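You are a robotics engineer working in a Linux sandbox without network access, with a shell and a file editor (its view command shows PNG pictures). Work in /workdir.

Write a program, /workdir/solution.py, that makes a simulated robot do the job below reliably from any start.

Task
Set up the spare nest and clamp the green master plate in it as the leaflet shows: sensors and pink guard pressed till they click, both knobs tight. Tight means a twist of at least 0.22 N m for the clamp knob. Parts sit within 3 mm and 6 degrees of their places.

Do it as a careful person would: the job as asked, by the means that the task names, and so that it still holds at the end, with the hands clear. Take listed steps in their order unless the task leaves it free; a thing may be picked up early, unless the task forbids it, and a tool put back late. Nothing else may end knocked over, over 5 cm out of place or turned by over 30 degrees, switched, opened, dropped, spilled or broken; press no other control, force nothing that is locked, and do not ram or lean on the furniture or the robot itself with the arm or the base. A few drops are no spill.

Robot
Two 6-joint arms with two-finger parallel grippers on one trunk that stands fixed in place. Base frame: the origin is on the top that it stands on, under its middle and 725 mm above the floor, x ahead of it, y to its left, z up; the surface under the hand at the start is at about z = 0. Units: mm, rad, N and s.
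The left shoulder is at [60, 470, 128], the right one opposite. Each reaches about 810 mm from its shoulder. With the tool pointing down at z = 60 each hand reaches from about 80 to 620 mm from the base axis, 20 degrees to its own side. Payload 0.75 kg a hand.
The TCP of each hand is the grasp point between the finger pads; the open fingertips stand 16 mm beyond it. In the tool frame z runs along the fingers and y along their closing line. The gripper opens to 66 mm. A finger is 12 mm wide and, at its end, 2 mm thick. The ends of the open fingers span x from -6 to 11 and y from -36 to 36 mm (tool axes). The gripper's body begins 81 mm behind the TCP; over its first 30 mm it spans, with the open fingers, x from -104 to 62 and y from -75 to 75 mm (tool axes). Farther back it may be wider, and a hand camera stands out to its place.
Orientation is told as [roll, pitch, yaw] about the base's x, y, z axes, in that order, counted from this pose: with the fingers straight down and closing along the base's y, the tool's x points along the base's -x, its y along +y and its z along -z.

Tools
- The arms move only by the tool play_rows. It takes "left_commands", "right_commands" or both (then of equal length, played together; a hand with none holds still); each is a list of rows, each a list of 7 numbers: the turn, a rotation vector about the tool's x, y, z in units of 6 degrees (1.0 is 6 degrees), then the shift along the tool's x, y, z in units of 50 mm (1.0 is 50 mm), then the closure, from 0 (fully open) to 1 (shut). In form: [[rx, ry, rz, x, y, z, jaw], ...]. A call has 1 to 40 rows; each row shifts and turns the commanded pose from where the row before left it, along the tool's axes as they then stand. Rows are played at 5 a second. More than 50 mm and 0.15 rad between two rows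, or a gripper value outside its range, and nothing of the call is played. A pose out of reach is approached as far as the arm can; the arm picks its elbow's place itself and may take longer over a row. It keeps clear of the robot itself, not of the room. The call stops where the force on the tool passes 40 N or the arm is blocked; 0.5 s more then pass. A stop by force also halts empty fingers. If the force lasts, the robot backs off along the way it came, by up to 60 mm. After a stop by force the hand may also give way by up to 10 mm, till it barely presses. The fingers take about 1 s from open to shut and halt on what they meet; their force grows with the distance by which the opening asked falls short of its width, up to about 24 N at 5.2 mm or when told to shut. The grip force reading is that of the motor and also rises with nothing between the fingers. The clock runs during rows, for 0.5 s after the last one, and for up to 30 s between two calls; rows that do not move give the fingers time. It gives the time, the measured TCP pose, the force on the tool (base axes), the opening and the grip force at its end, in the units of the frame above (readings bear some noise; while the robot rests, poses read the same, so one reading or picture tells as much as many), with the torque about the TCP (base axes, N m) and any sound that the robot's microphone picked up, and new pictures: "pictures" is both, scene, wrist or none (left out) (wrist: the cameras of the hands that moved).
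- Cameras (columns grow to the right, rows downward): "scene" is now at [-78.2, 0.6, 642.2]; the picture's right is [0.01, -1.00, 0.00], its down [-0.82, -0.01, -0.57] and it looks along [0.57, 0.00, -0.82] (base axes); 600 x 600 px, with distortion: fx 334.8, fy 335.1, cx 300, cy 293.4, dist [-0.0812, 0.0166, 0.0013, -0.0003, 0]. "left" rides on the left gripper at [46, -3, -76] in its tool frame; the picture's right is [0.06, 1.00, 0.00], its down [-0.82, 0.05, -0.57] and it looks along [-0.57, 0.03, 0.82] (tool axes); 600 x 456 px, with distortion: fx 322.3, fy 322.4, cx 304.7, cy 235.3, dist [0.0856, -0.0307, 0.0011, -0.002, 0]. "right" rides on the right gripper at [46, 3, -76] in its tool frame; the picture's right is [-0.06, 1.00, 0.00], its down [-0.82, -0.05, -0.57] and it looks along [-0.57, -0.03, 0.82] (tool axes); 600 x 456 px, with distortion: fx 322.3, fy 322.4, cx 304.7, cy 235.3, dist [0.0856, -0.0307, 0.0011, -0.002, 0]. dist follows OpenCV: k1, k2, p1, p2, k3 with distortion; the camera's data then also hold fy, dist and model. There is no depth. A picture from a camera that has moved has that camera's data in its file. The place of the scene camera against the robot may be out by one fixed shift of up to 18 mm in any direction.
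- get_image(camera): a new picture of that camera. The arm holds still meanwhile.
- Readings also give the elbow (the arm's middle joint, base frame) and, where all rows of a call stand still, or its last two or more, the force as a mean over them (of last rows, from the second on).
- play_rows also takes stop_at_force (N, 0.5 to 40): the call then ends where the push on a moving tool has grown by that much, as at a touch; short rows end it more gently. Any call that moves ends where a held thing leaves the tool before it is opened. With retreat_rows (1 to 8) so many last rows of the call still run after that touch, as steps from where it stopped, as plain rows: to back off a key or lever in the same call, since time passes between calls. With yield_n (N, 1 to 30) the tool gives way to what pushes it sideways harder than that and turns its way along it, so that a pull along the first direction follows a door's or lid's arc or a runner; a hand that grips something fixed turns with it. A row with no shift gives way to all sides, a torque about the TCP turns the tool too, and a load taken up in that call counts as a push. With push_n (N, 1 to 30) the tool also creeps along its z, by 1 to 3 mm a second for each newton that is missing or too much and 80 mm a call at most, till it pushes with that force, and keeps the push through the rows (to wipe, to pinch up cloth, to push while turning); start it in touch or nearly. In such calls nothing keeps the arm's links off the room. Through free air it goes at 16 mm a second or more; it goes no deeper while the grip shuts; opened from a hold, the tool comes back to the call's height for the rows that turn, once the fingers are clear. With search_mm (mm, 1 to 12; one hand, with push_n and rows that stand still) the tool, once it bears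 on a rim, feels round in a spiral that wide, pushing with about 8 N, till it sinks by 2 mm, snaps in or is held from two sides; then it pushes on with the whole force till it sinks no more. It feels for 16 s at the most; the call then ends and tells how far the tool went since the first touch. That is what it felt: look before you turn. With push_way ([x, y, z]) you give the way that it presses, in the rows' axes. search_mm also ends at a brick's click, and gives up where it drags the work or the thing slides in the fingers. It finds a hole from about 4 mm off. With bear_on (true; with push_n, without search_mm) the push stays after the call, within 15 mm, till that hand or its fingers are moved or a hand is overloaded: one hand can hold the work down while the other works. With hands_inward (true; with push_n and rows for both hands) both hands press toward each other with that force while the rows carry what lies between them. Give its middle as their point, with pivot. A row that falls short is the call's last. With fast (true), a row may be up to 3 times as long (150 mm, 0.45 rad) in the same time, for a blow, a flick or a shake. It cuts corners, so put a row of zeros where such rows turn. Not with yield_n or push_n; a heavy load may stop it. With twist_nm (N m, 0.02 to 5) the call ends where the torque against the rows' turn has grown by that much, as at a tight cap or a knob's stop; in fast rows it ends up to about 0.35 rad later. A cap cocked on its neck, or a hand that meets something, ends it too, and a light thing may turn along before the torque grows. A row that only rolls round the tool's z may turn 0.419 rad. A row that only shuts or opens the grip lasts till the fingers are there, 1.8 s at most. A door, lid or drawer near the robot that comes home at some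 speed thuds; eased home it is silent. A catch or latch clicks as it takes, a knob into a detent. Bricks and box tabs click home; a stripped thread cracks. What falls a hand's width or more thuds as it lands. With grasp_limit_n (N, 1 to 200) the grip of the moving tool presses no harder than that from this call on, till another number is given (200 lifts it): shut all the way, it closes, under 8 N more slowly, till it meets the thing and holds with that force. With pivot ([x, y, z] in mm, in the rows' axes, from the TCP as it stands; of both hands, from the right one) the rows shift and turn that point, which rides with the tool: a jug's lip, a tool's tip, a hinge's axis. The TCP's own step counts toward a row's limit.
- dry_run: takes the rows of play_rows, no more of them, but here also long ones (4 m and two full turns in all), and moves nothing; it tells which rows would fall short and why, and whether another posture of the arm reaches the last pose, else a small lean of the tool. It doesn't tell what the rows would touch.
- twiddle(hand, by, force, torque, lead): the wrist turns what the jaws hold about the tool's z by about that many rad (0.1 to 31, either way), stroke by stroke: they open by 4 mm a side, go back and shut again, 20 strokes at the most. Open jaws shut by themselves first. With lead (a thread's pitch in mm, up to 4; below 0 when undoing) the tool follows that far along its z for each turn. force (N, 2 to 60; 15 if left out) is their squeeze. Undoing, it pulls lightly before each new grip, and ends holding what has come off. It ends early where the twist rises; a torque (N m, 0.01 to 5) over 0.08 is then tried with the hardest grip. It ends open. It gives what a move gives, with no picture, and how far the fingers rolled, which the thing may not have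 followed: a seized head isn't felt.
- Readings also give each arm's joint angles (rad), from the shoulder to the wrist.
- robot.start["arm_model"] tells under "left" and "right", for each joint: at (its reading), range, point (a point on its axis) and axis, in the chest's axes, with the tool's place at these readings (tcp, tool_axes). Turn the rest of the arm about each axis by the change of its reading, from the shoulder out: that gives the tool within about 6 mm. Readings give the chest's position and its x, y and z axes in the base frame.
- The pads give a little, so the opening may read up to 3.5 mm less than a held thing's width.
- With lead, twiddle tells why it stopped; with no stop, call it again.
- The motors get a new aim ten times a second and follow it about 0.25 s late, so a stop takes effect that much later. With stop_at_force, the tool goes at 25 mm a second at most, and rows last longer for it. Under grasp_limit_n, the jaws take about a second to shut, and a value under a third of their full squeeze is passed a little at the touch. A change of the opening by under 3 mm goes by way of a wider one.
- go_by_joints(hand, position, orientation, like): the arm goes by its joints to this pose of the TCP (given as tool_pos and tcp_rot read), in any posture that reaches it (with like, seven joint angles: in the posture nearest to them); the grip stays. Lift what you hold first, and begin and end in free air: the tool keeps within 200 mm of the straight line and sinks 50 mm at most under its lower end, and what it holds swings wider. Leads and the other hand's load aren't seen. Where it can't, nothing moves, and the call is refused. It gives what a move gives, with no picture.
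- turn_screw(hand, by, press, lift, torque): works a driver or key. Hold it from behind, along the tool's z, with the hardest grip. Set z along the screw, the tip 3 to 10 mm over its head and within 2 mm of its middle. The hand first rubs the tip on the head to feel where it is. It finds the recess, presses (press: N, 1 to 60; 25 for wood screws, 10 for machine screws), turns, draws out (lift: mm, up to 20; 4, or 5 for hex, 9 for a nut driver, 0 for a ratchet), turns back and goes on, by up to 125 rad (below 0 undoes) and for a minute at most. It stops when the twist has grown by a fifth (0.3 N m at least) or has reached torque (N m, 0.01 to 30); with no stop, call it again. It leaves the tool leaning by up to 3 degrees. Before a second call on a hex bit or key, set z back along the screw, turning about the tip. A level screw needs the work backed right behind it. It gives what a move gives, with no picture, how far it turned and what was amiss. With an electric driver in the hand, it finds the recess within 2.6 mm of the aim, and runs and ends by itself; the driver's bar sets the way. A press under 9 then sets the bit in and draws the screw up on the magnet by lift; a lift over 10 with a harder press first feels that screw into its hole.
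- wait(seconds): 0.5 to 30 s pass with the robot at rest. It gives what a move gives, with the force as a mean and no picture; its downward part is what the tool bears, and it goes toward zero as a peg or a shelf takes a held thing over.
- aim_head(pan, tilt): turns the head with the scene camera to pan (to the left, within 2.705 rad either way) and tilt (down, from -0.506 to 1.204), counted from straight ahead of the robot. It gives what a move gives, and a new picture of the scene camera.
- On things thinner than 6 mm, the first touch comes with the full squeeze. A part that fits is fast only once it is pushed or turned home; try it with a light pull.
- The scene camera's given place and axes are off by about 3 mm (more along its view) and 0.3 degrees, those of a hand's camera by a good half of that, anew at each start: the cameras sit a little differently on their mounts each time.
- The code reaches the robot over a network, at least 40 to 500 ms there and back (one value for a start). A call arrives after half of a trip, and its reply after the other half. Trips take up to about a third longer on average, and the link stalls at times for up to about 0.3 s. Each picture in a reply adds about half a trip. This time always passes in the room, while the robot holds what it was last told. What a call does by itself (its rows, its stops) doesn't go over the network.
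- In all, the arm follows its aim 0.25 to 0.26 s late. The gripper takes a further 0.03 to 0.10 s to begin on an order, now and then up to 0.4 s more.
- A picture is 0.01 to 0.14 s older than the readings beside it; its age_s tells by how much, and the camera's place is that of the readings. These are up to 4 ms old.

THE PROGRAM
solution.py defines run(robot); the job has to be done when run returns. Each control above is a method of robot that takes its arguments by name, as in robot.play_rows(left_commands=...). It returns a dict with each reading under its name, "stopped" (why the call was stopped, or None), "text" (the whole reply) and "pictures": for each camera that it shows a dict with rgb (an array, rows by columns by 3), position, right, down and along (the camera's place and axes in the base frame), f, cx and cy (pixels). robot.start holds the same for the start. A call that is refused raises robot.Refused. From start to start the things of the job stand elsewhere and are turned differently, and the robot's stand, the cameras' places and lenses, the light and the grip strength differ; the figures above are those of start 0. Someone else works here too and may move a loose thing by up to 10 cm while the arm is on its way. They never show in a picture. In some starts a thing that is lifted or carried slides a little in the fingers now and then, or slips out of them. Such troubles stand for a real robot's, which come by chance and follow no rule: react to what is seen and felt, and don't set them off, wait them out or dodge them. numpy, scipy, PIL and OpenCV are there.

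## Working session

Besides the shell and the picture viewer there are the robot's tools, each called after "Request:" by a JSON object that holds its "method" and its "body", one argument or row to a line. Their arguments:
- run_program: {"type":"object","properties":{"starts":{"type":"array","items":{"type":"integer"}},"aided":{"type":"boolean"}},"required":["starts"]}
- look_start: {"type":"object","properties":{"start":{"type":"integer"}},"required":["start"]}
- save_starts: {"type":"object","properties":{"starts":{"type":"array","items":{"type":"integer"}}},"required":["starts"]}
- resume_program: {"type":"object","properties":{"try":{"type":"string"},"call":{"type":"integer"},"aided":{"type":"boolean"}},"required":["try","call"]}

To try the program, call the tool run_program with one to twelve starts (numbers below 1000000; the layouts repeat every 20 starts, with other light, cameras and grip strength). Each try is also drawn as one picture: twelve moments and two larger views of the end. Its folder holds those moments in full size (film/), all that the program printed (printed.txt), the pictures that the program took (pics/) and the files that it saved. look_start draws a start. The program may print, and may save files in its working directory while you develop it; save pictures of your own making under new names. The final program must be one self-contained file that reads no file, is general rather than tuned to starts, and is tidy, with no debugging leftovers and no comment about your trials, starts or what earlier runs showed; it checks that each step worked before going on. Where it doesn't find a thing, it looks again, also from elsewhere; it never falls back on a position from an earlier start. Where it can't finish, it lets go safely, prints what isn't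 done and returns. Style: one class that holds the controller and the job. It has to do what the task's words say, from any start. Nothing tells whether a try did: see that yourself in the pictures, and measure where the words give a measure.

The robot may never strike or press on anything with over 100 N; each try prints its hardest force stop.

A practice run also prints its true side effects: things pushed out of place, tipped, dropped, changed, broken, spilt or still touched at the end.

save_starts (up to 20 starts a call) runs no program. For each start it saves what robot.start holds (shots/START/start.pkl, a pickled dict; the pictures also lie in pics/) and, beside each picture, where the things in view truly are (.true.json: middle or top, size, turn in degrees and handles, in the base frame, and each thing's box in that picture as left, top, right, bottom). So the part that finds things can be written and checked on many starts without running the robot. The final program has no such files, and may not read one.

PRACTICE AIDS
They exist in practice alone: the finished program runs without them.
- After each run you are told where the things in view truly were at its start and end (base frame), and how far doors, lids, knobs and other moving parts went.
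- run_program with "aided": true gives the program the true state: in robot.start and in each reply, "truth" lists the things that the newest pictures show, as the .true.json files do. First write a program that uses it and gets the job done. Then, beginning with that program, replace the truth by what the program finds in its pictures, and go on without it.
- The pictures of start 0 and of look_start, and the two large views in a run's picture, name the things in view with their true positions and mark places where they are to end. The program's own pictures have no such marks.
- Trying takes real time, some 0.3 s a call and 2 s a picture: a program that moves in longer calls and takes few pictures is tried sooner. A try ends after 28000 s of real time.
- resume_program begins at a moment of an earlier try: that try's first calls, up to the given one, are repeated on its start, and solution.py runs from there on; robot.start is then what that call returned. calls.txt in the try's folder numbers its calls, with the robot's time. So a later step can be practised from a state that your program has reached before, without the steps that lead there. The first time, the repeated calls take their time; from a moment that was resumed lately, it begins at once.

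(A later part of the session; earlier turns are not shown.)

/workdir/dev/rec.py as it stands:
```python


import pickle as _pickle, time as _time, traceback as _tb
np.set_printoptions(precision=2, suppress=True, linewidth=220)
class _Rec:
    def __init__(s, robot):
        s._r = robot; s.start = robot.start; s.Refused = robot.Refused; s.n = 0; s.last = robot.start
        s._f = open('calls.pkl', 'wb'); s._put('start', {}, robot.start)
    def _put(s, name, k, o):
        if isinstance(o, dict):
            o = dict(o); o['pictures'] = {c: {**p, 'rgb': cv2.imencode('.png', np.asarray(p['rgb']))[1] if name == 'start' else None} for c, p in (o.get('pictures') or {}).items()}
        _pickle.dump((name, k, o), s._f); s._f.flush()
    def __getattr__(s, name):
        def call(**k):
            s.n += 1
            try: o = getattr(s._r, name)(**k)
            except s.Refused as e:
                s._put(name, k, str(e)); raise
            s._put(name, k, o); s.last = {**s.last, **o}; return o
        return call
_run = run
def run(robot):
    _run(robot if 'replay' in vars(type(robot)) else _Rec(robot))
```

```bash
cd /workdir; wc src/*.py; cat mk.sh; cat dev/drop.py
```

```text
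   141    731   5284 src/a_math.py
   192   1522  10770 src/b_shapes.py
   179   1136   9172 src/c_vision.py
    90    578   4658 src/d_gripper.py
    95    710   5582 src/e_kinds.py
   237   1740  14073 src/f_finding.py
    22    105    684 src/l_const.py
   313   1995  17620 src/m_job.py
   383   2605  23213 src/n_handle.py
   298   1749  16626 src/o_search.py
  1950  12871 107682 total
#!/bin/sh
# usage: mk.sh [exp file]  -> dev build with recorder
cd /workdir; cat src/[a-z]_*.py "$@" dev/rec.py > solution.py; python -m py_compile solution.py

_Exp = Exp
class Exp(_Exp):
    drops = None
    def insert(self, hand, seat, goal):
        arm = self.arms[hand]
        if self.drops is None:
            self.rng = r = np.random.default_rng(int(abs(sum(self.robot.start['pictures']['scene']['position']))*1000 + self.robot.start['pictures']['scene']['f']*100))
            self.drops = [r.choice(['sensor', 'medium block', 'short block', 'pin', 'post', 'pillar', 'plate'])] + list(r.choice(['finger', 'collar', 'knob', 'guard'], 2, replace=False))
            self.log('DROPS', self.drops)
        if seat.kind in self.drops:
            self.drops.remove(seat.kind)
            T = shift(z=KINDS[seat.kind].mouth + 36) @ goal @ inverse(arm.grip)
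            T = shift(*unit((self.tool(hand)[:3, 3] - T[:3, 3]) * [1, 1, 0]) * self.rng.uniform(10, 130) * (1.8 if seat.kind == 'plate' else 1)) @ T
            gap = headroom(relief_of(self.things()).wide, T[None], np.r_[finger_points(66), carry(arm.grip, surface_points(arm.held.shape))])[0]
            self.travel(hand, shift(z=max(18 - gap, 0)) @ T)
            self.set_opening(hand, arm.opening + 10, rest=4); self.set_opening(hand, 0, rest=6)
            self.log('DROPPED', seat.kind, self.tool(hand)[:3, 3])
        _Exp.insert(self, hand, seat, goal)
```

```bash
cd /workdir; cat src/d_gripper.py src/e_kinds.py src/f_finding.py src/l_const.py
```

```text
# ---------------------------------------------------------------------------- the gripper

# Cross-sections (z, x from, x to, y from, y to) in tool axes; a finger's y counts from its pad.
FINGER_SECTIONS = [(17, -2.5, 8, 0, 2), (-8, -7, 13, 0, 12), (-32, -11, 18, 0, 22)]
KNUCKLE_SECTIONS = [(-42, -26, 26, 3, 30), (-66, -26, 26, 3, 60)]
BODY_SECTIONS = [[(-42, -26, 26, 22, 55), (-66, -26, 26, 22, 75)], [(-42, -26, 26, -55, -22), (-66, -26, 26, -75, -22)],
                 [(-66, -25, 25, -75, 75), (-95, -25, 25, -75, 75)],
                 [(-68, 25, 62, -15, 15), (-100, 25, 62, -15, 15)], [(-88, -104, -25, -28, 28), (-135, -104, -25, -28, 28)],
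                 [(-95, -40, 40, -35, 35), (-240, -40, 40, -35, 35)]]
FINGER_RIM = np.array([(-9.28, 0.2, -25), (-2.16, 0.2, 17.03), (7.98, 0.2, 17.03), (7.98, 1.44, 17.03), (14.5, 14.92, -15)])


def skin(near, far, spacing):
    """Points on the surface between two cross-sections."""
    def filled(low, high):
        return np.linspace(low, high, int(np.max(np.abs(np.subtract(high, low))) / spacing) + 2)

    points = []
    for layer, (z, x0, x1, y0, y1) in enumerate(filled(near, far)):
        grid = np.stack(np.meshgrid(filled(x0, x1), filled(y0, y1), [z]), -1)[:, :, 0]
        points += [grid.reshape(-1, 3)] if layer == 0 else [grid[0], grid[-1], grid[1:-1, 0], grid[1:-1, -1]]
    return np.concatenate(points)


FINGER_POINTS = np.concatenate([skin(near, far, spacing) for near, far, spacing in zip(FINGER_SECTIONS, FINGER_SECTIONS[1:], (9, 13))])
BODY_POINTS = np.concatenate([skin(near, far, spacing) for (near, far), spacing in zip(BODY_SECTIONS, (25, 25, 30, 20, 25, 50))])


def both_fingers(points, opening):
    outward = points + [0, opening / 2, 0]
    return outward, outward * [1, -1, 1]


def finger_points(opening):
    return np.concatenate(both_fingers(FINGER_POINTS, opening))


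def fingertips_shape(opening):
    """The edges of the fingers that the hand's own camera sees against the room."""
    one, other = both_fingers(FINGER_RIM, opening)
    ends = [(0, 1), (1, 2), (3, 4)]
    sides = [(one[b], one[a]) for a, b in ends] + [(other[a], other[b]) for a, b in ends]
    return shape_of(marks=[line(*side, -UP, -UP, BRIGHTER, spacing=1.5) for side in sides])


def mask_fingers(view, tool, opening):
    blocked = np.zeros(view.free.shape, np.uint8)
    for points in (np.r_[FINGER_POINTS, [(-12, 0, -55), (20, 30, -45)]], skin(*KNUCKLE_SECTIONS, 12)):
        for side in both_fingers(points, opening):
            paint_hull(blocked, project(view, carry(tool, side)), 1)
    view.free[cv2.dilate(blocked, np.ones((5, 5), np.uint8)) > 0] = 0


def reaching(shoulder, point, lean=0.0, roll=0.0):
    """The tool at the point, pointing down and leaning away from the shoulder."""
    bearing = np.arctan2(point[1] - shoulder[1], point[0] - shoulder[0])
    return shift(*point) @ turn(z=bearing) @ turn(y=-lean) @ TOOL_DOWN @ turn(z=roll)


# ---------------------------------------------------------------------------- the room as a relief

RELIEF_CORNER, RELIEF_CELL, RELIEF_CELLS = np.array([-250.0, -850.0]), 2.0, np.array([600, 850])


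def relief_of(things):
    """Maps of the things' heights: narrowed by 4 mm, exact, and widened by 2, 10 and 22 mm."""
    heights = np.zeros(RELIEF_CELLS[::-1], np.float32)
    hulls = [carry(thing.pose, hull_points(solid)) for thing in things for solid in thing.shape.solids]
    for hull in sorted(hulls, key=lambda points: points[:, 2].max()):
        paint_hull(heights, (hull[:, :2] - RELIEF_CORNER) / RELIEF_CELL, hull[:, 2].max())
    close, near, wide = (cv2.dilate(heights, cv2.getStructuringElement(cv2.MORPH_ELLIPSE, (size, size))) for size in (3, 11, 23))
    return SimpleNamespace(core=cv2.erode(heights, np.ones((5, 5))), exact=heights, close=close, near=near, wide=wide)


def sill_gap(front, tools):
    """For each tool pose, how far the gripper stays from the window sill that juts out over the bench."""
    x, z = (tools[:, axis, :3] @ BODY_POINTS.T + tools[:, axis, 3:] for axis in (0, 2))
    return np.maximum(front - x, SILL_HEIGHT - z).min(1)


def headroom(heights, poses, points):
    """For each pose, how far the points that ride with it stay above the map."""
    least = [np.zeros(0)]
    for first in range(0, len(poses), 500):
        placed = poses[first:first + 500, :3].astype(np.float32) @ np.c_[points, np.ones(len(points))].T.astype(np.float32)
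        columns, rows = ((placed[:, axis] - float(RELIEF_CORNER[axis])) / RELIEF_CELL for axis in (0, 1))
        least.append((placed[:, 2] - cv2.remap(heights, columns, rows, cv2.INTER_NEAREST)).min(1))
    return np.concatenate(least)


# ---------------------------------------------------------------------------- kinds of parts

ACROSS, BACKWARDS, ALONG, ENDWISE = np.eye(4), turn(z=np.pi), turn(z=np.pi / 2), turn(x=np.pi / 2)
UPRIGHT, FLAT, ON_END, UPSIDE_DOWN = np.eye(4), turn(x=np.pi / 2), turn(y=np.pi / 2), turn(y=np.pi)


RESTING = np.array([20, 20, 0.5, 0.004, 0.004, 0.3])
RAISED = np.array([20, 20, 6, 0.03, 0.03, 0.3])
LEANING = np.array([20, 20, 1.5, 0.3, 0.3, 0.3])
# The share of a part's creases that a good picture shows, where that is less than usual.
CLARITY = {"sensor": 0.7, "pin": 0.66, "finger": 0.8, "knob": 0.74, "guard": 0.76}


def all_round(tilts, spins):
    """Each tilt at every heading that looks different."""
    counts = [1 if spins > 2 and abs(tilt[2, 2]) > 0.99 else 12 if spins == 2 else 24 for tilt in tilts]
    return [turn(z=index * np.pi / 12) @ tilt for tilt, count in zip(tilts, counts) for index in range(count)]


def grasps_of(shape, grips, pad):
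    """The tool's poses in the part's axes, pitched all round each closing axis."""
    grasps = []
    for height, closing, width, depths in grips:
        for (rank, depth), pitch in product(enumerate(depths), np.radians(np.arange(-180, 180, 5))):
            tool = shift(z=height) @ closing @ turn(y=pitch) @ TOOL_DOWN @ shift(x=-pad, z=-depth)
            if distance(shape, carry(tool, finger_points(width + 2))).min() > 0:
                grasps.append(SimpleNamespace(tool=tool, width=width, cost=0.4 * rank + width / 100))
    return grasps


def swivelled(kind, pose, angle):
    """The pose turned about the upright through the part's middle."""
    middle = shift(*carry(pose, kind.middle))
    return middle @ turn(z=angle) @ inverse(middle) @ pose


def kind_of(name, grips, rests, mouth, flips=False, spins=24, pad=2.5, seat_lean=1.1):
    """A kind of part.

    A grip is (height on the part's axis, closing axis, width, depths toward the fingertips), a rest
    is (attitude, cost of setting it down so), and the mouth is how far above its seat it first meets it.
    """
    shape = SHAPES[name]
    middle = shift(z=shape.bounds[1][2] / 2)
    overturns = (np.eye(4), middle @ turn(x=np.pi) @ inverse(middle)) if flips else (np.eye(4),)
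    centred = [(attitude @ inverse(middle), cost) for attitude, cost in rests]
    return SimpleNamespace(
        name=name, shape=shape, points=surface_points(shape), middle=middle[:3, 3], colour=shape.colours[-1],
        clarity=CLARITY.get(name, 0.88), has_stem=name in ("sensor", "pin", "post"), spins=spins, is_round=spins > 2,
        symmetries=np.array([turn(z=2 * np.pi * spin / spins) @ overturn for overturn in overturns for spin in range(spins)]),
        attitudes=all_round([UPRIGHT] + [attitude for attitude, _ in rests if attitude is not UPRIGHT], spins),
        leanings=all_round([turn(y=angle) for angle in np.radians([35, 62, 118, 145]) if spins > 2], spins),
        rests=[(shift(z=-carry(pose, shape.hull)[:, 2].min()) @ pose, cost) for pose, cost in centred],
        grasps=grasps_of(shape, grips, pad), mouth=mouth, seat_lean=seat_lean)


def block_kind(name, mouth, depth):
    length, width, height = np.subtract(*SHAPES[name].bounds[::-1])
    sizes = (ACROSS, width), (ALONG, length), (ENDWISE, height)
    grips = [(height / 2, closing, size, (depth, 14)) for closing, size in sizes if size < 58]
    return kind_of(name, grips, [(UPRIGHT, 0), (FLAT, 1), (ON_END, 1.5)], mouth, flips=True, spins=2)


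KINDS = {kind.name: kind for kind in (
    kind_of("sensor", [(32, ACROSS, 18, (2, 11))], [(UPRIGHT, 2), (ON_END, 1), (UPSIDE_DOWN, 0)], 11),
    block_kind("long block", 12, 9),
    block_kind("medium block", 12, 9),
    block_kind("short block", 12, 9),
    kind_of("pin", [(33, ACROSS, 15, (2, 11))], [(UPRIGHT, 3), (turn(y=np.radians(100)), 1)], 11),
    kind_of("post", [(36, ACROSS, 16, (2, 11.5))], [(ON_END, 1)], 11),
    block_kind("pillar", 70, 6),
    kind_of("plate", [(PLATE_TOP + 6, closing, 8, (13,)) for closing in (ALONG, ALONG @ BACKWARDS)], [(UPRIGHT, 0)], 10,
            spins=1, seat_lean=0.27),
    kind_of("finger", [(5, closing @ spin, width, (12.5, 14.5)) for closing, width in ((ACROSS, 22), (ENDWISE, 10)) for spin in (ACROSS, BACKWARDS)],
            [(UPRIGHT, 0), (FLAT, 1), (ON_END, 1)], 27, flips=True, spins=1),
    kind_of("collar", [(4.5, ACROSS, 22, (13, 14.7))], [(UPRIGHT, 0), (ON_END, 3)], 17, flips=True),
    kind_of("knob", [(21.5, ACROSS, 34, (9, 12))], [(UPRIGHT, 0), (ON_END, 1), (UPSIDE_DOWN, 0)], 8, pad=0, seat_lean=0.02),
    kind_of("guard", [(11, ACROSS, 25.5, (9, 12))], [(UPRIGHT, 0), (ON_END, 1), (UPSIDE_DOWN, 0)], 8, seat_lean=0.5))}


def leaflet_steps():
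    """The leaflet's steps in their order, each a list of kinds of parts with their seats in the nest's axes."""
    clamps = [shift(STUD_X, side * STUD_Y) @ turn(z=side * np.pi / 2) for side in (-1, 1)]
    return [[("sensor", shift(x, y, NEST_FLOOR)) for x, y in SOCKETS],
            [(name, shift(x, y, NEST_FLOOR - 1) @ ALONG) for name, (x, y, _, _) in POCKETS.items()],
            [("pin", shift(x, y, NEST_FLOOR)) for x, y in PIN_HOLES],
            [("post", shift(x, y, NEST_FLOOR)) for x, y in POST_HOLES],
            [("pillar", clamp @ shift(x=12.5, z=NEST_TOP)) for clamp in clamps],
            [("plate", shift(*PLATE_SEAT))],
            [("finger", clamp @ shift(z=59)) for clamp in clamps],
            [("collar", clamp @ shift(z=69)) for clamp in clamps],
            [("knob", clamp @ shift(z=78)) for clamp in clamps],
            [("guard", shift(*PLATE_SEAT) @ shift(z=PLATE_TOP + 2))]]


# ---------------------------------------------------------------------------- finding things

def thing_of(kind, shape, pose, spread=RESTING):
    return SimpleNamespace(kind=kind, shape=shape, pose=pose, spread=spread, range=400.0, quality=1.0)


def tints_of(view):
    """Redness, blueness and brightness, as logarithms."""
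    red, green, blue = np.moveaxis(np.log(cv2.GaussianBlur(view.rgb, (0, 0), 0.8) + 4), -1, 0)
    return np.stack([red - green, blue - green, (red + green + blue) / 3], -1)


def bench_tint(view, nest):
    """The tint of the bench, from a strip in front of the nest and beside it."""
    strip = np.concatenate([polygon(corners(0, 0, 0, 145 + gap, 175 + gap), ANY_TONE)[:, 0] for gap in (20, 35, 50)])
    pixels = project(view, carry(nest.pose, strip[strip[:, 0] < 0]))
    return sample(tints_of(view), pixels[sample(view.free, pixels) > 0.99])


def local_mean(values, chosen, width, inertia):
    """The mean of the chosen values around each pixel, drawn to zero where few are chosen."""
    weights = chosen.astype(np.float32)
    return cv2.blur(values * weights, (width, width)) / (cv2.blur(weights, (width, width)) + inertia)


def colour_masks(view, bench):
    """Which pixels could be of each colour, judged against the bench's tint."""
    red, blue, light = np.moveaxis(tints_of(view) - bench, -1, 0)
    plain = (red < 0.4) & (blue > -0.5)
    light = light - local_mean(light, plain & (red - blue < 0.14) & (light > -0.9), 161, 0.03)
    masks = {"bench": plain & (red - blue < 0.14) & (light > -0.8), "green": plain & (blue < -0.08 - 1.05 * red) & (light > -0.5),
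             "orange": (red > 0.6) & (blue < -0.3 * red), "red": (red > 0.6) & (blue > -0.42 * red) & (blue < -0.05 * red),
             "pink": (red > 0.4) & (blue > -0.03 - 0.1 * red), "brass": (red < 0.7) & (blue < -0.6)}
    neutral = plain & ~masks["bench"] & ~masks["green"]
    return {**masks, "grey": neutral & (light > -0.75), "black": neutral & (light < -0.25),
            "dark": neutral & (light < 0), "light": light}


def in_front(view, hull):
    """The convex hull cut off just in front of the camera."""
    depths = (hull - view.pose[:3, 3]) @ view.pose[:3, 2] - 30
    kept, cut = hull[depths > 0], hull[depths <= 0, None]
    shares = depths[depths > 0] / (depths[depths > 0] - depths[depths <= 0, None])
    return np.r_[kept, (kept + shares[..., None] * (cut - kept)).reshape(-1, 3)]


def silhouettes(view, things, corner=(0, 0), size=None):
    """For each colour, the pixels that the things' solids of that colour cover."""
    covers = {}
    for thing in things:
        for solid, colour in zip(thing.shape.solids, thing.shape.colours):
            points = in_front(view, carry(thing.pose, hull_points(solid)))
            if len(points):
                paint_hull(covers.setdefault(colour, np.zeros(size or view.free.shape, np.uint8)), project(view, points) - corner, 1)
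    return covers


def union(masks, like):
    return np.any([np.zeros(like.shape, bool), *masks], 0)


def widened(mask, radius):
    return cv2.dilate(mask.astype(np.uint8), cv2.getStructuringElement(cv2.MORPH_ELLIPSE, (2 * radius + 1, 2 * radius + 1))) > 0


def odd_patches(view, colours, nest):
    """Grey pixels on the grey nest that differ from their surroundings, away from its own markings."""
    light = colours["light"].astype(np.float32)
    face, marks = (union(silhouettes(view, [thing_of("nest", shape, nest.pose)]).values(), light) for shape in (NEST_FACE, NEST_MARKS))
    bare = ~widened(~face | (view.free == 0), 4) & ~widened(marks, 4) & colours["grey"]
    odd = cv2.morphologyEx(light, cv2.MORPH_GRADIENT, np.ones((3, 3))) > 0.09
    for _ in range(2):
        odd |= np.abs(light - local_mean(light, bare & ~odd, 81, 1e-4)) > 0.15
    return ~widened(~widened(odd & bare, 4), 4)


def scene_of(view, tint, bench, supports):
    """What a search for parts needs to know of a view: colours, the bench and the size of a pixel on it."""
    grid = np.stack(np.meshgrid(*map(np.arange, view.free.shape[::-1])), -1)
    ground = at_height(view, grid, 0).reshape(*view.free.shape, 3)
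    above = ground + (view.pose[:3, 3] - ground) * 50 / view.pose[2, 3]
    on_bench, over_bench = (((points[..., :2] > bench[0]) & (points[..., :2] < bench[1])).all(-1) for points in (ground, above))
    return SimpleNamespace(view=view, colours=colour_masks(view, tint), grid=grid, on_bench=on_bench, over_bench=over_bench | on_bench, odd=np.zeros_like(on_bench),
                           scale=np.linalg.norm(ground - view.pose[:3, 3], axis=-1) / view.focal[0], relief=relief_of(supports))


def account_for(scene, things):
    """Notes the pixels of each colour that no known thing accounts for, and how high the known parts stand in each pixel."""
    view, colours = scene.view, scene.colours
    covers = [widened(cover, 3) & colours[colour] if colour else widened(cover, 8) for colour, cover in silhouettes(view, things).items()]
    tops = np.zeros_like(view.free)
    for part in (thing for thing in things if thing.kind in KINDS and thing.kind != "plate"):
        covered = union(silhouettes(view, [part]).values(), tops)
        tops[covered] = np.maximum(tops[covered], carry(part.pose, part.shape.hull)[:, 2].max())
    vivid = union([colours[colour] for colour in ("orange", "red", "pink")], tops)
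    left = ((scene.on_bench | scene.over_bench & vivid) & ~union(covers, tops) | scene.odd & ~widened(tops > 0, 4)) & (view.free > 0)
    scene.things, scene.tops = things, np.where(view.free > 0, tops, np.inf)
    scene.news = {colour: left & colours[colour] for colour in (*PART_COLOURS, "dark")}


def dropped(scene, kind, pose, freedom, pixel=None):
    """The pose slid along the line of sight (through the pixel, if given) till the part rests on what is under it."""
    eye, middle = scene.view.pose[:3, 3], carry(pose, kind.middle)
    way = middle - eye if pixel is None else rays(scene.view, [pixel])[0]
    points = carry(pose, kind.points) - middle

    def raised(rise):
        return eye + way * (np.reshape(rise, (-1, 1)) - points[:, 2].min() - eye[2]) / min(way[2], -1e-3)

    rises = np.arange(0.0, 101, 2)
    poses = np.tile(np.eye(4), (len(rises), 1, 1))
    poses[:, :3, 3] = raised(rises)
    if kind.has_stem and pose[2, 2] > 0.999:
        rise = NEST_FLOOR * (headroom(scene.relief.core, poses[2:3], points[np.argmin(points[:, 2])][None])[0] < 0)
    else:
        gaps = headroom(scene.relief.exact if freedom is LEANING else scene.relief.core, poses, points)
        hidden = np.cumsum(headroom(scene.relief.core, poses[::-1], np.zeros((1, 3))) < 0)[::-1] > 0
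        lowest = np.argmax((gaps > -1.5) & ~hidden)
        rise = rises[lowest] - np.clip(gaps[lowest], -1.5, 1)
    return shift(*raised(rise)[0] - middle) @ pose


def silhouette_match(view, gains, kind, pose):
    """Slides the part's silhouette to where it gains the most; gives the gain and the slide in pixels."""
    pixels = project(view, carry(pose, kind.shape.hull))
    zoom = 40 / max(np.ptp(pixels, axis=0).max(), 40)
    small = seen_from(view, view.pose, focal=zoom * view.focal, centre=zoom * view.centre)
    low, size = np.floor(zoom * pixels.min(0)), np.ceil(zoom * np.ptp(pixels, axis=0)).astype(int) + 2
    window = np.c_[zoom * np.eye(2), size // 2 - low]
    scores = np.zeros(size[::-1] + 1, np.float32)
    for colour, stamp in silhouettes(small, [thing_of(kind.name, kind.shape, pose)], low, tuple(size[::-1])).items():
        scores += cv2.matchTemplate(cv2.warpAffine(gains[colour], window, tuple(2 * size)), stamp.astype(np.float32), cv2.TM_CCORR)
    _, score, _, place = cv2.minMaxLoc(scores)
    return score / zoom ** 2, (place - size // 2) / zoom


def agreement(scene, kind, pose):
    """The share of the part's silhouette that is in view, and the shares of that which have its colour and are unexplained."""
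    hull = carry(pose, kind.shape.hull)
    pixels = project(scene.view, hull)
    low, high = (np.clip(bound, -200, 800).astype(int) for bound in (pixels.min(0), pixels.max(0) + 2))
    covers = silhouettes(scene.view, [thing_of(kind.name, kind.shape, pose)], low, tuple(np.maximum(high - low, 1)[::-1]))
    pixels = np.argwhere(covers.get(kind.colour, [[0]])) + low[::-1]
    seen = pixels[((pixels >= 0) & (pixels < scene.tops.shape)).all(1)]
    seen = tuple(seen[scene.tops[tuple(seen.T)] < max(hull[:, 2].min(), 0) + 4].T)
    return len(seen[0]) / max(len(pixels), 1), *(masks[kind.colour][seen].sum() / max(len(seen[0]), 1) for masks in (scene.colours, scene.news))


def fit_part(scene, kind, pose, freedom):
    """Fits a part that rests on what is under it, and rates it: its quality is about 1 for a true part."""
    others = [thing for thing in scene.things if distance(thing.shape, carry(inverse(thing.pose) @ pose, kind.middle)) < 80]
    for reaches in ((7, 5, 3), (3, 2, 1.5)):
        pose = dropped(scene, kind, pose, freedom)
        fit = fit_shape([scene.view], kind.shape, pose, freedom, carry(pose, kind.middle), others, reaches=reaches)
        pose = fit.pose
    part = thing_of(kind.name, kind.shape, pose, freedom)
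    part.in_view, coloured, fresh = agreement(scene, kind, pose)
    part.quality = (min(fit.share / kind.clarity, 1.1) * min(coloured + 0.3, 1) * min(0.8 + 0.4 * fresh, 1) * min(fit.count / 35, 1)
                    * (0.92 if freedom is LEANING else 1) * (fresh > 0.12))
    part.merit = part.quality ** 3 * (fit.count + 60) * (0.85 if freedom is LEANING else 1) * (1 if pose[2, 2] > 0.99 else 0.8)
    part.range = np.linalg.norm(carry(pose, kind.middle) - scene.view.pose[:3, 3]) / part.in_view if part.in_view else np.inf
    part.quality = min(part.quality, part.in_view - 0.06)
    return part


def identify(scene, seed, odds):
    """The part that best accounts for the unexplained pixels at the seed, given the odds for each kind."""
    kinds = [KINDS[name] for name in odds if scene.news[KINDS[name].colour][seed[1], seed[0]]]
    colours = scene.colours
    gains = {colour: np.where(scene.news[colour], 1, np.where(colours[colour], -0.1, -0.4 - 0.6 * colours["bench"]) * (scene.tops == 0)).astype(np.float32)
             for colour in {colour for kind in kinds for colour in kind.shape.colours}}
    around = at_height(scene.view, [seed], 20)[0, :2] + 25 * spokes(8)[:, :2]
    freedoms = [RESTING] + [LEANING] * bool(np.ptp(sample(scene.relief.near, (around - RELIEF_CORNER) / RELIEF_CELL)) > 4)
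    matches = []
    for kind in kinds:
        for attitude in kind.attitudes + kind.leanings * (len(freedoms) > 1):
            is_rest = any(attitude is rest for rest in kind.attitudes)
            pose = dropped(scene, kind, attitude, RESTING if is_rest else LEANING, seed)
            score, slide = silhouette_match(scene.view, gains, kind, pose)
            matches.append((score, kind, pose, seed + slide, is_rest))
    matches.sort(key=lambda match: -match[0])
    parts, tried = [], []
    for score, kind, pose, pixel, is_rest in matches:
        family = kind.name, *np.round(np.abs(pose[2, :3]) * is_rest, 1)
        if score > 0.6 * matches[0][0] and tried.count(family) < (2 if is_rest else 4):
            tried.append(family)
            for freedom in freedoms if is_rest else [LEANING]:
                start = dropped(scene, kind, pose, freedom, pixel)
                if agreement(scene, kind, start)[0] > 0.6 and not (freedom is LEANING and any(part.quality > 0.93 for part in parts)):
                    parts.append(fit_part(scene, kind, start, freedom))
    return max(parts, key=lambda part: part.merit * odds[part.kind], default=None)


def widest_patch(scene, kinds, allowed):
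    """The middle pixel and half width of an unexplained patch that could be a part of one of these kinds."""
    for colour in PART_COLOURS:
        if any(KINDS[name].colour == colour for name in kinds):
            widths = cv2.distanceTransform((scene.news[colour] & allowed).astype(np.uint8), cv2.DIST_L2, 3) * scene.scale
            if widths.max() > PART_COLOURS[colour]:
                return scene.grid.reshape(-1, 2)[widths.argmax()], widths.max()
    return None, 0.0


def new_parts(scene, odds):
    """Finds the parts that account for the unexplained patches of a near view."""
    found, open_to_search = [], ~widened(scene.view.free == 0, 8) & (scene.scale < 1.3)
    for _ in range(14):
        seed, width = widest_patch(scene, odds, open_to_search)
        if not width:
            break
        part = identify(scene, seed, odds)
        new_parts.log.append((seed, part and '%s q%.2f in%.2f' % (part.kind, part.quality, part.in_view)))
        if part and part.quality > 0.6:
            found.append(part)
            account_for(scene, scene.things + [part])
        open_to_search &= np.linalg.norm(scene.grid - seed, axis=-1) * scene.scale > (4 if found and part is found[-1] else 22) + width
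    return found


new_parts.log = []


def find_large(scene, shape, headings, spread):
    """Finds the rack or the plate: the widest unexplained patch of its colour."""
    view, middle, colour = scene.view, shift(*np.mean(shape.bounds, 0)), shape.colours[0]
    patch = ~widened(~widened(scene.news[colour], 3), 3)
    seed = scene.grid.reshape(-1, 2)[cv2.distanceTransform(patch.astype(np.uint8), cv2.DIST_L2, 3).argmax()]
    point = at_height(view, [seed], middle[2, 3] + 2 * spread[0])[0]
    gains, kind = {colour: np.where(patch, 1, -1).astype(np.float32)}, SimpleNamespace(name=colour, shape=shape)
    matches = [(*silhouette_match(view, gains, kind, shift(*point) @ turn(z=yaw) @ inverse(middle)), yaw)
               for yaw in np.arange(headings) * np.pi / 24]
    fits = []
    for _, slide, yaw in sorted(matches, key=lambda match: -match[0])[:6]:
        pivot = at_height(view, [seed + slide], point[2])[0]
        fits.append(best_fit([view], shape, shift(*pivot) @ turn(z=yaw) @ inverse(middle), [20, 20, *spread, 0.2],
                             pivot, (), (span(24, 2), span(24, 2), 0, 0, 0, span(0.06, 0.03)), reaches=(3, 2, 1.5)))
    return max(fits, key=lambda fit: fit.count * fit.share)
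# ---------------------------------------------------------------------------- the job

# Views of the nest: how far short of its middle and aside of it, height, lean and roll.
CALIBRATION_VIEWS = [(150, 0, 220, 0.05, 0.0), (70, 0, 165, 0.3, 0.0), (130, 70, 150, 0.0, 0.9),
                     (130, -70, 150, 0.0, -0.9), (40, 0, 160, 0.25, 2.3), (160, 0, 135, -0.15, 0.0)]
APPROACH = 50.0
FINGER_PLAY = 12.0
STIR_DEPTH = 4.5
PADS = np.array([2.5, 0.0, 11.0])
REGRASP_COST = 2.5
SKEW_COST = 4.0
TIGHT_COST = 8.0
CLUTTER_HEIGHT = 58.0
ROLL_LIMIT = 2.8
KNOB_TWIST = 0.3
KNOB_GRIP = 31.0
SURE, DOUBTFUL = 0.8, 0.6
CLICKING = ("sensor", "guard")
MOST_SETBACKS = 45
TIME_LIMIT = 3600.0
```

```bash
cd /workdir; cat src/m_job.py
```

```text
class NestJob:
    """Drives both arms through the leaflet's steps."""

    def __init__(self, robot):
        self.robot = robot
        self.has_clicked = self.is_caught = False
        self.arms = {hand: self.new_arm(hand) for hand in HANDS}
        self.take_readings(robot.start)
        for arm in self.arms.values():
            arm.aim = at_ease(arm.q)
        self.nest = self.scene_pose = self.bench = self.last_seen = None
        self.furniture, self.parts, self.steps, self.mishaps = [], [], [], []
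        self.hand, self.not_found, self.second_looks, self.sill = HANDS[0], set(), 0, np.inf
        self.dice = np.random.default_rng(0)

    def new_arm(self, hand):
        start = self.robot.start
        shoulder = np.add(start["chest position"], start["arm_model"][hand]["point"][1])
        mount = inverse(tool_reading(start, hand)) @ camera_pose(start["pictures"][hand])
        return SimpleNamespace(shoulder=shoulder, mount=mount, errors=np.zeros(18), sightings=[], tint=None, jaw=0.0, held=None)

    # ------------------------------------------------------------------------ readings

    def take_readings(self, reply):
        for hand, arm in self.arms.items():
            arm.q = joints_for(arm.shoulder, tool_reading(reply, hand))
            arm.opening = reply[hand + "_grip_width"]
        self.has_time = reply["time_s"] < TIME_LIMIT
        self.listen(reply)

    def listen(self, reply):
        self.has_clicked |= any(sound in str(reply.get("heard")) for sound in ("snap", "click"))

    def tool(self, hand, q=None):
        """Where the tool truly is at these joint readings (by default the present ones)."""
        arm = self.arms[hand]
        return true_tool(arm.shoulder, arm.errors, arm.q if q is None else q)

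    def joints(self, hand, tool):
        """The joint readings at which the tool is truly at this pose."""
        arm = self.arms[hand]
        q = joints_for(arm.shoulder + arm.errors[9:12], tool)
        return q - joint_errors(arm.errors, q)

    def reaches(self, hand, tool, margin=0.0):
        q = self.joints(hand, tool)
        return bool(((q > JOINT_LOW + margin) & (q < JOINT_HIGH - margin)).all())

    def look(self, hand):
        arm = self.arms[hand]
        tool, reply = self.tool(hand), self.robot.get_image(camera=hand)
        self.listen(reply)
        view = view_of(reply["pictures"][hand], tool @ nudged(arm.mount, arm.errors[12:]))
        mask_fingers(view, tool, arm.opening)
        return view

    def things(self, *but):
        """All that stands in the room, as far as it is known."""
        standing = [part for part in self.parts if not any(part is arm.held for arm in self.arms.values())]
        return [thing for thing in self.furniture + standing if not any(thing is other for other in but)]

    # ------------------------------------------------------------------------ moving

    def play(self, hand, aims, rest=1, **options):
        """Commands these joint aims, one a row, and then holds still for some rows."""
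        arm, self.hand = self.arms[hand], hand
        rows, pose = [], arm_frames(arm.shoulder, arm.aim)[2]
        for aim in aims:
            target = arm_frames(arm.shoulder, aim)[2]
            step = difference(target, pose)
            count = int(max(np.linalg.norm(step[:3]) / 48, np.linalg.norm(step[3:]) / 0.145)) + 1
            for _ in range(count):
                turning, shifting = (step[3:] / count) @ pose[:3, :3], (step[:3] / count) @ pose[:3, :3]
                rows.append([*map(float, turning / np.radians(6)), *map(float, shifting / 50), arm.jaw])
                pose = nudged(pose, step / count)
            arm.aim = aim
        rows += [[0.0] * 6 + [arm.jaw]] * rest
        for first in range(0, len(rows), 40):
            reply = self.robot.play_rows(**{hand + "_commands": rows[first:first + 40]}, **options)
            self.take_readings(reply)
            if reply["stopped"]:
                arm.aim = at_ease(arm.q)
                break
        return reply

    def leading(self, hand, route):
        """Aims that lead each joint through the route by as much as its friction holds it back."""
        arm = self.arms[hand]
        aims, reached, lead = [], arm.q, arm.aim - arm.q
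        for target in route:
            backwards, forwards = dead_band(target)
            moves = np.abs(target - reached) > SMALLEST_MOVE
            lead = np.where(moves, np.where(target > reached, forwards, backwards), np.clip(lead, backwards, forwards))
            reached = np.where(moves, target, reached)
            aims.append(target + lead)
        return aims

    def follow(self, hand, route, exact=False, in_touch=False):
        """Moves along these joint readings; in touch with the work, as far as that lets it.

        The robot's solver stops up to a millimetre short of a row. In an exact move a slight
        rocking of the wrist keeps it working.
        """
        arm = self.arms[hand]
        aims = np.array(self.leading(hand, [*route, route[-1]]))
        if exact:
            aims[-2::-2, 5] += 0.028
        reply = self.play(hand, aims, rest=0)
        if reply["stopped"] and not (in_touch and "force" in reply["stopped"]):
            raise RuntimeError(f"the {hand} arm was stopped: {reply['stopped']}")
        if arm.held and arm.opening < 3:
            raise RuntimeError(f"the {arm.held.kind} has slipped out of the fingers")
        if not in_touch:
            arm.aim = arm.q + np.clip(arm.aim - arm.q, *dead_band(arm.q))
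        return reply

    def paced(self, hand, corners, pace):
        """Joint readings along a polyline, pace mm a row at most, easing in and out."""
        dense = np.concatenate([np.linspace(a, b, 8, endpoint=False) for a, b in zip(corners, corners[1:])] + [corners[-1:]])
        tools = [self.tool(hand, q) for q in dense]
        steps = np.array([difference(b, a) for a, b in zip(tools, tools[1:])])
        lengths = np.maximum(np.linalg.norm(steps[:, :3], axis=1), 300 * np.linalg.norm(steps[:, 3:], axis=1))
        along = np.r_[0, np.cumsum(lengths + 1e-9)]
        count = int(along[-1] / pace) + 3
        speeds = np.minimum(np.minimum(np.arange(count), np.arange(count)[::-1]) + 0.5, 2.5)
        return np.array([np.interp(np.cumsum(speeds) / speeds.sum() * along[-1], along, joint) for joint in dense.T]).T

    def straight(self, hand, goal):
        """Joint readings along the straight line from the tool to the goal."""
        start = self.tool(hand)
        step = difference(goal, start)
        shares = np.linspace(0, 1, int(np.linalg.norm(step[:3]) / 12) + 2)[1:]
        return [self.arms[hand].q] + [np.clip(self.joints(hand, nudged(start, share * step)), JOINT_LOW - 0.12, JOINT_HIGH + 0.06)
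                                      for share in shares]

    def glide(self, hand, goal, pace=14):
        self.follow(hand, self.paced(hand, self.straight(hand, goal), pace), exact=True)

    def raised(self, hand, q, lift):
        """The joint readings with the tool higher, and drawn in as far as the sill and the reach demand."""
        tool = shift(z=lift) @ self.tool(hand, q)
        while sill_gap(self.sill, tool[None])[0] < lift / 2:
            tool = shift(x=-10) @ tool
        wrist = tool[:3, 3] - HAND_LENGTH * tool[:3, 2] - self.arms[hand].shoulder
        excess = max(np.hypot(*wrist[:2]) - np.sqrt(max(588 ** 2 - wrist[2] ** 2, 0)), 0)
        return np.clip(self.joints(hand, shift(*-excess * unit(wrist[:2])) @ tool), JOINT_LOW, JOINT_HIGH) if lift else q

    def swept(self, hand, start, end):
        """The tool's poses on the way between two sets of joint readings."""
        return np.array([self.tool(hand, q) for q in np.linspace(start, end, int(np.abs(end - start).max() / 0.035) + 2)])

    def travel(self, hand, goal, pace=38):
        """Goes to the goal by the lowest route that keeps well clear of everything."""
        arm = self.arms[hand]
        ends = arm.q, np.clip(self.joints(hand, goal), JOINT_LOW - 0.1, JOINT_HIGH + 0.05)
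        points = np.r_[finger_points(arm.opening), BODY_POINTS]
        if arm.held:
            points = np.r_[points, carry(arm.grip, surface_points(arm.held.shape))]
        relief = relief_of(self.things())
        wide, options = np.maximum(relief.wide, np.float32(CLUTTER_HEIGHT - 10)), []
        for lifts in sorted(product((0, 25, 50, 90, 160), repeat=2), key=sum):
            route = [ends[0], *(self.raised(hand, q, lift) for q, lift in zip(ends, lifts)), ends[1]]
            rising, crossing, sinking = (self.swept(hand, *leg) for leg in zip(route, route[1:]))
            gaps = [(headroom(wide, crossing, points), 15, 1), (headroom(relief.near, crossing, points), 8, 5),
                    (headroom(relief.core, np.r_[rising, sinking], points), -3, 5),
                    (sill_gap(self.sill, np.r_[rising, crossing, sinking]), 10, 10)]
            risk = sum(weight * np.clip(margin - gap, 0, 25).sum() for gap, margin, weight in gaps)
            options.append((risk + 0.05 * sum(lifts), route))
            if risk == 0:
                break
        self.note('risk', hand, min(options, key=lambda option: option[0]), relief, points)
        self.follow(hand, self.paced(hand, min(options, key=lambda option: option[0])[1], pace))

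    def miss(self, hand, goal, point, q=None):
        """The step that a point (in tool axes) still lacks to its place at the tool's goal."""
        return difference(goal @ shift(*point), self.tool(hand, q) @ shift(*point))

    def closing_in(self, hand, goal, point, used=(0, 1, 3, 4, 5), start=None):
        """The joint readings that bring the point to its goal by the used joints alone."""
        q, used = np.array(self.arms[hand].q if start is None else start), list(used)
        weights = np.array([1, 1, 1 in used, 15, 15, 100])
        for _ in range(2):
            error = self.miss(hand, goal, point, q)
            slopes = np.array([error - self.miss(hand, goal, point, q + 1e-3 * np.eye(6)[joint]) for joint in used]).T / 1e-3
            q[used] += np.linalg.lstsq(slopes * weights[:, None], error * weights, rcond=None)[0]
        return q

    def settle(self, hand, goal, point, tolerance=0.5, height_tolerance=2.5):
        """Brings a point over its goal. The elbow, which sticks and slips the most, is kept still."""
        for _ in range(3):
            error = self.miss(hand, goal, point)
            off_height = abs(error[2]) > height_tolerance
            if not off_height and np.hypot(*error[:2]) < tolerance and abs(error[5]) < 0.012:
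                break
            target = self.closing_in(hand, goal, point, [0, 3, 4, 5] + [1] * int(off_height))
            self.follow(hand, np.linspace(self.arms[hand].q, target, 3 + int(abs(error[2]) / 4))[1:], exact=True)

    def approach(self, hand, goal, point, height, tolerance=0.5):
        """Brings the point straight over its goal, with the elbow already bent as the goal needs it."""
        start = self.closing_in(hand, shift(z=height + 6) @ goal, point, start=self.joints(hand, goal))
        self.glide(hand, self.tool(hand, start))
        self.settle(hand, shift(z=height) @ goal, point, tolerance, height / 2)

    def sink(self, hand, goal, point, stir=0.0, turns=2.5):
        """Lowers the point slowly to its goal; if something stops it, the soft arm bears on that.

        With stir, the point circles in a spiral that wide over the last millimetres, to find a hole.
        """
        drop, end = -self.miss(hand, goal, point)[2], self.closing_in(hand, goal, point)
        wrist = 0, 3, 4, 5
        probes = [(goal, wrist), (shift(x=1) @ goal, wrist), (shift(y=1) @ goal, wrist), (shift(z=1) @ goal, (1, *wrist))]
        base, *ways = (self.closing_in(hand, probe, point, used, end) for probe, used in probes)
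        last = min(drop, STIR_DEPTH) * bool(stir)
        steps = [(0, 0, height) for height in np.linspace(drop, last, 3 + int(abs(drop - last) / 2.5))[1:]]
        for share in np.linspace(0, 1, int(8 * turns) + 1)[1:] if stir else ():
            radius, angle = stir * (0.25 + 0.75 * share), 2 * np.pi * turns * share
            steps.append((radius * np.cos(angle), radius * np.sin(angle), last * (1 - share)))
        route = end + np.array(steps + [(0, 0, 0)] * bool(stir)) @ (np.array(ways) - base)
        return self.follow(hand, route, exact=True, in_touch=True)

    def set_opening(self, hand, opening, aims=(), **options):
        self.arms[hand].jaw = float(np.clip(1 - opening / FULL_OPENING, 0, 1))
        return self.play(hand, aims, **options)

    def park(self, hand):
        shoulder = self.arms[hand].shoulder
        goal = reaching(shoulder, shoulder + [250, 0, 190], lean=0.1)
        if np.abs(self.joints(hand, goal) - self.arms[hand].q).max() > 0.15:
            self.travel(hand, goal)

    # ------------------------------------------------------------------------ calibration

    def find_nest(self):
        """Finds the nest and the leaflet in the scene picture, and levels that camera on the nest."""
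        picture = self.robot.get_image(camera="scene")["pictures"]["scene"]
        view = view_of(picture, camera_pose(picture))
        pose = shift(400, 0, 0)
        edges = outline(view, NEST, pose)
        pose = best_poses(view, edges, poses_around(pose, pose[:3, 3], span(88, 8), span(144, 8), 0, 0, 0, span(0.3, 0.06)), 3)[0]
        pose = best_poses(view, edges, poses_around(pose, pose[:3, 3], span(10, 2), span(6, 2), span(16, 8), 0, 0, span(0.04, 0.02)), 1.2)[0]
        fit = fit_shape([view], NEST, pose @ shift(z=-pose[2, 3]), [30, 30, 12, 0.006, 0.006, 0.1], pose[:3, 3], start=pose, reaches=(3, 2, 1.5, 1.5))
        if fit.share < 0.35:
            raise RuntimeError("the scene camera did not find the nest")
        self.note('large', view, fit)
        level = shift(*fit.pose[:2, 3]) @ turn(z=heading(fit.pose))
        self.scene_pose = level @ inverse(fit.pose) @ view.pose
        self.nest = thing_of("nest", NEST, level)
        leaflet = best_fit([seen_from(view, self.scene_pose)], LEAFLET_SIDES, level, [0.5, 60, 0.5] + [1e-3] * 3,
                           level[:3, 3], (), (0, span(90, 1.5), 0, 0, 0, 0), reaches=(2, 1.5))
        self.note('large', view, leaflet)
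        self.furniture = [self.nest, thing_of("leaflet", LEAFLET, leaflet.pose if leaflet.share > 0.45 else level)]
        self.steps = [[SimpleNamespace(kind=kind, pose=level @ pose, part=None, is_tried=False) for kind, pose in step]
                      for step in leaflet_steps()]

    def centre_camera(self, hand, views):
        """Finds the hand camera's seat from where it sees the open fingers."""
        arm = self.arms[hand]
        views = [seen_from(view, arm.mount, free=np.ones_like(view.free)) for view in views]
        fit = best_fit(views, fingertips_shape(arm.opening), np.eye(4), [2, 2, 2] + [1e-4] * 3, np.zeros(3), (),
                       (span(5, 0.5), span(4, 0.5), span(6, 1), 0, 0, 0), count=8)
        self.note('fingers', hand, fit)
        if fit.share > 0.6:
            arm.mount = inverse(fit.pose) @ arm.mount

    def sight_nest(self, hand, view, doubt):
        """Measures the hand camera's pose on the nest; doubt is the angle by which it may be out."""
        eye, things = view.pose[:3, 3], self.things(self.nest)
        edges = outline(view, NEST, self.nest.pose, things)
        turns = [span(doubt, doubt / 7)] * 3
        starts = best_poses(view, edges, poses_around(self.nest.pose, self.tool(hand)[:3, 3], 0, 0, 0, *turns), 1 + 22 * doubt, 4)
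        reaches = [reach for reach in (16, 10, 6) if reach < 3 + 100 * doubt] + [4, 3, 2, 1.5]
        fit = max((fit_shape([view], NEST, self.nest.pose, [30] * 3 + [0.15] * 3, eye, things, start, reaches) for start in starts),
                  key=lambda trial: trial.count)
        self.note('sight', hand, view, fit)
        if fit.share > 0.55 and fit.count > 80:
            arm = self.arms[hand]
            arm.sightings.append((arm.q, self.nest.pose @ inverse(fit.pose) @ view.pose))
            self.fit_errors(arm)

    @staticmethod
    def fit_errors(arm):
        to_tool = inverse(arm.mount)

        def misses(scaled):
            errors = scaled * ERROR_SPREAD
            seat = nudged(arm.mount, errors[12:]) @ to_tool
            steps = [difference(true_tool(arm.shoulder, errors, q) @ seat, camera @ to_tool) for q, camera in arm.sightings]
            return np.r_[np.ravel(steps / np.array([0.6] * 3 + [0.003] * 3)), scaled]

        arm.errors = least_squares(misses, arm.errors / ERROR_SPREAD, loss="soft_l1", f_scale=2.5).x * ERROR_SPREAD

    def calibrate(self, hand):
        arm = self.arms[hand]
        toward = unit((self.nest.pose[:3, 3] - arm.shoulder) * [1, 1, 0])
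        inward = np.sign(arm.shoulder[1])
        views = []
        for back, aside, height, lean, roll in CALIBRATION_VIEWS:
            point = self.nest.pose[:3, 3] - back * toward + aside * inward * np.cross(UP, toward) + height * UP
            goal = reaching(arm.shoulder, point, lean, roll * inward)
            if self.reaches(hand, goal):
                self.travel(hand, goal)
                views.append(self.look(hand))
                self.sight_nest(hand, views[-1], (0.15, 0.06, 0.03)[min(len(arm.sightings), 2)])
        if len(arm.sightings) < 3:
            raise RuntimeError(f"the {hand} camera did not recognise the nest")
        self.centre_camera(hand, views)
        self.fit_errors(arm)
        arm.tint = np.median(np.concatenate([bench_tint(view, self.nest) for view in views]), 0)
        self.park(hand)

    def note(self, *args):
        pass
```

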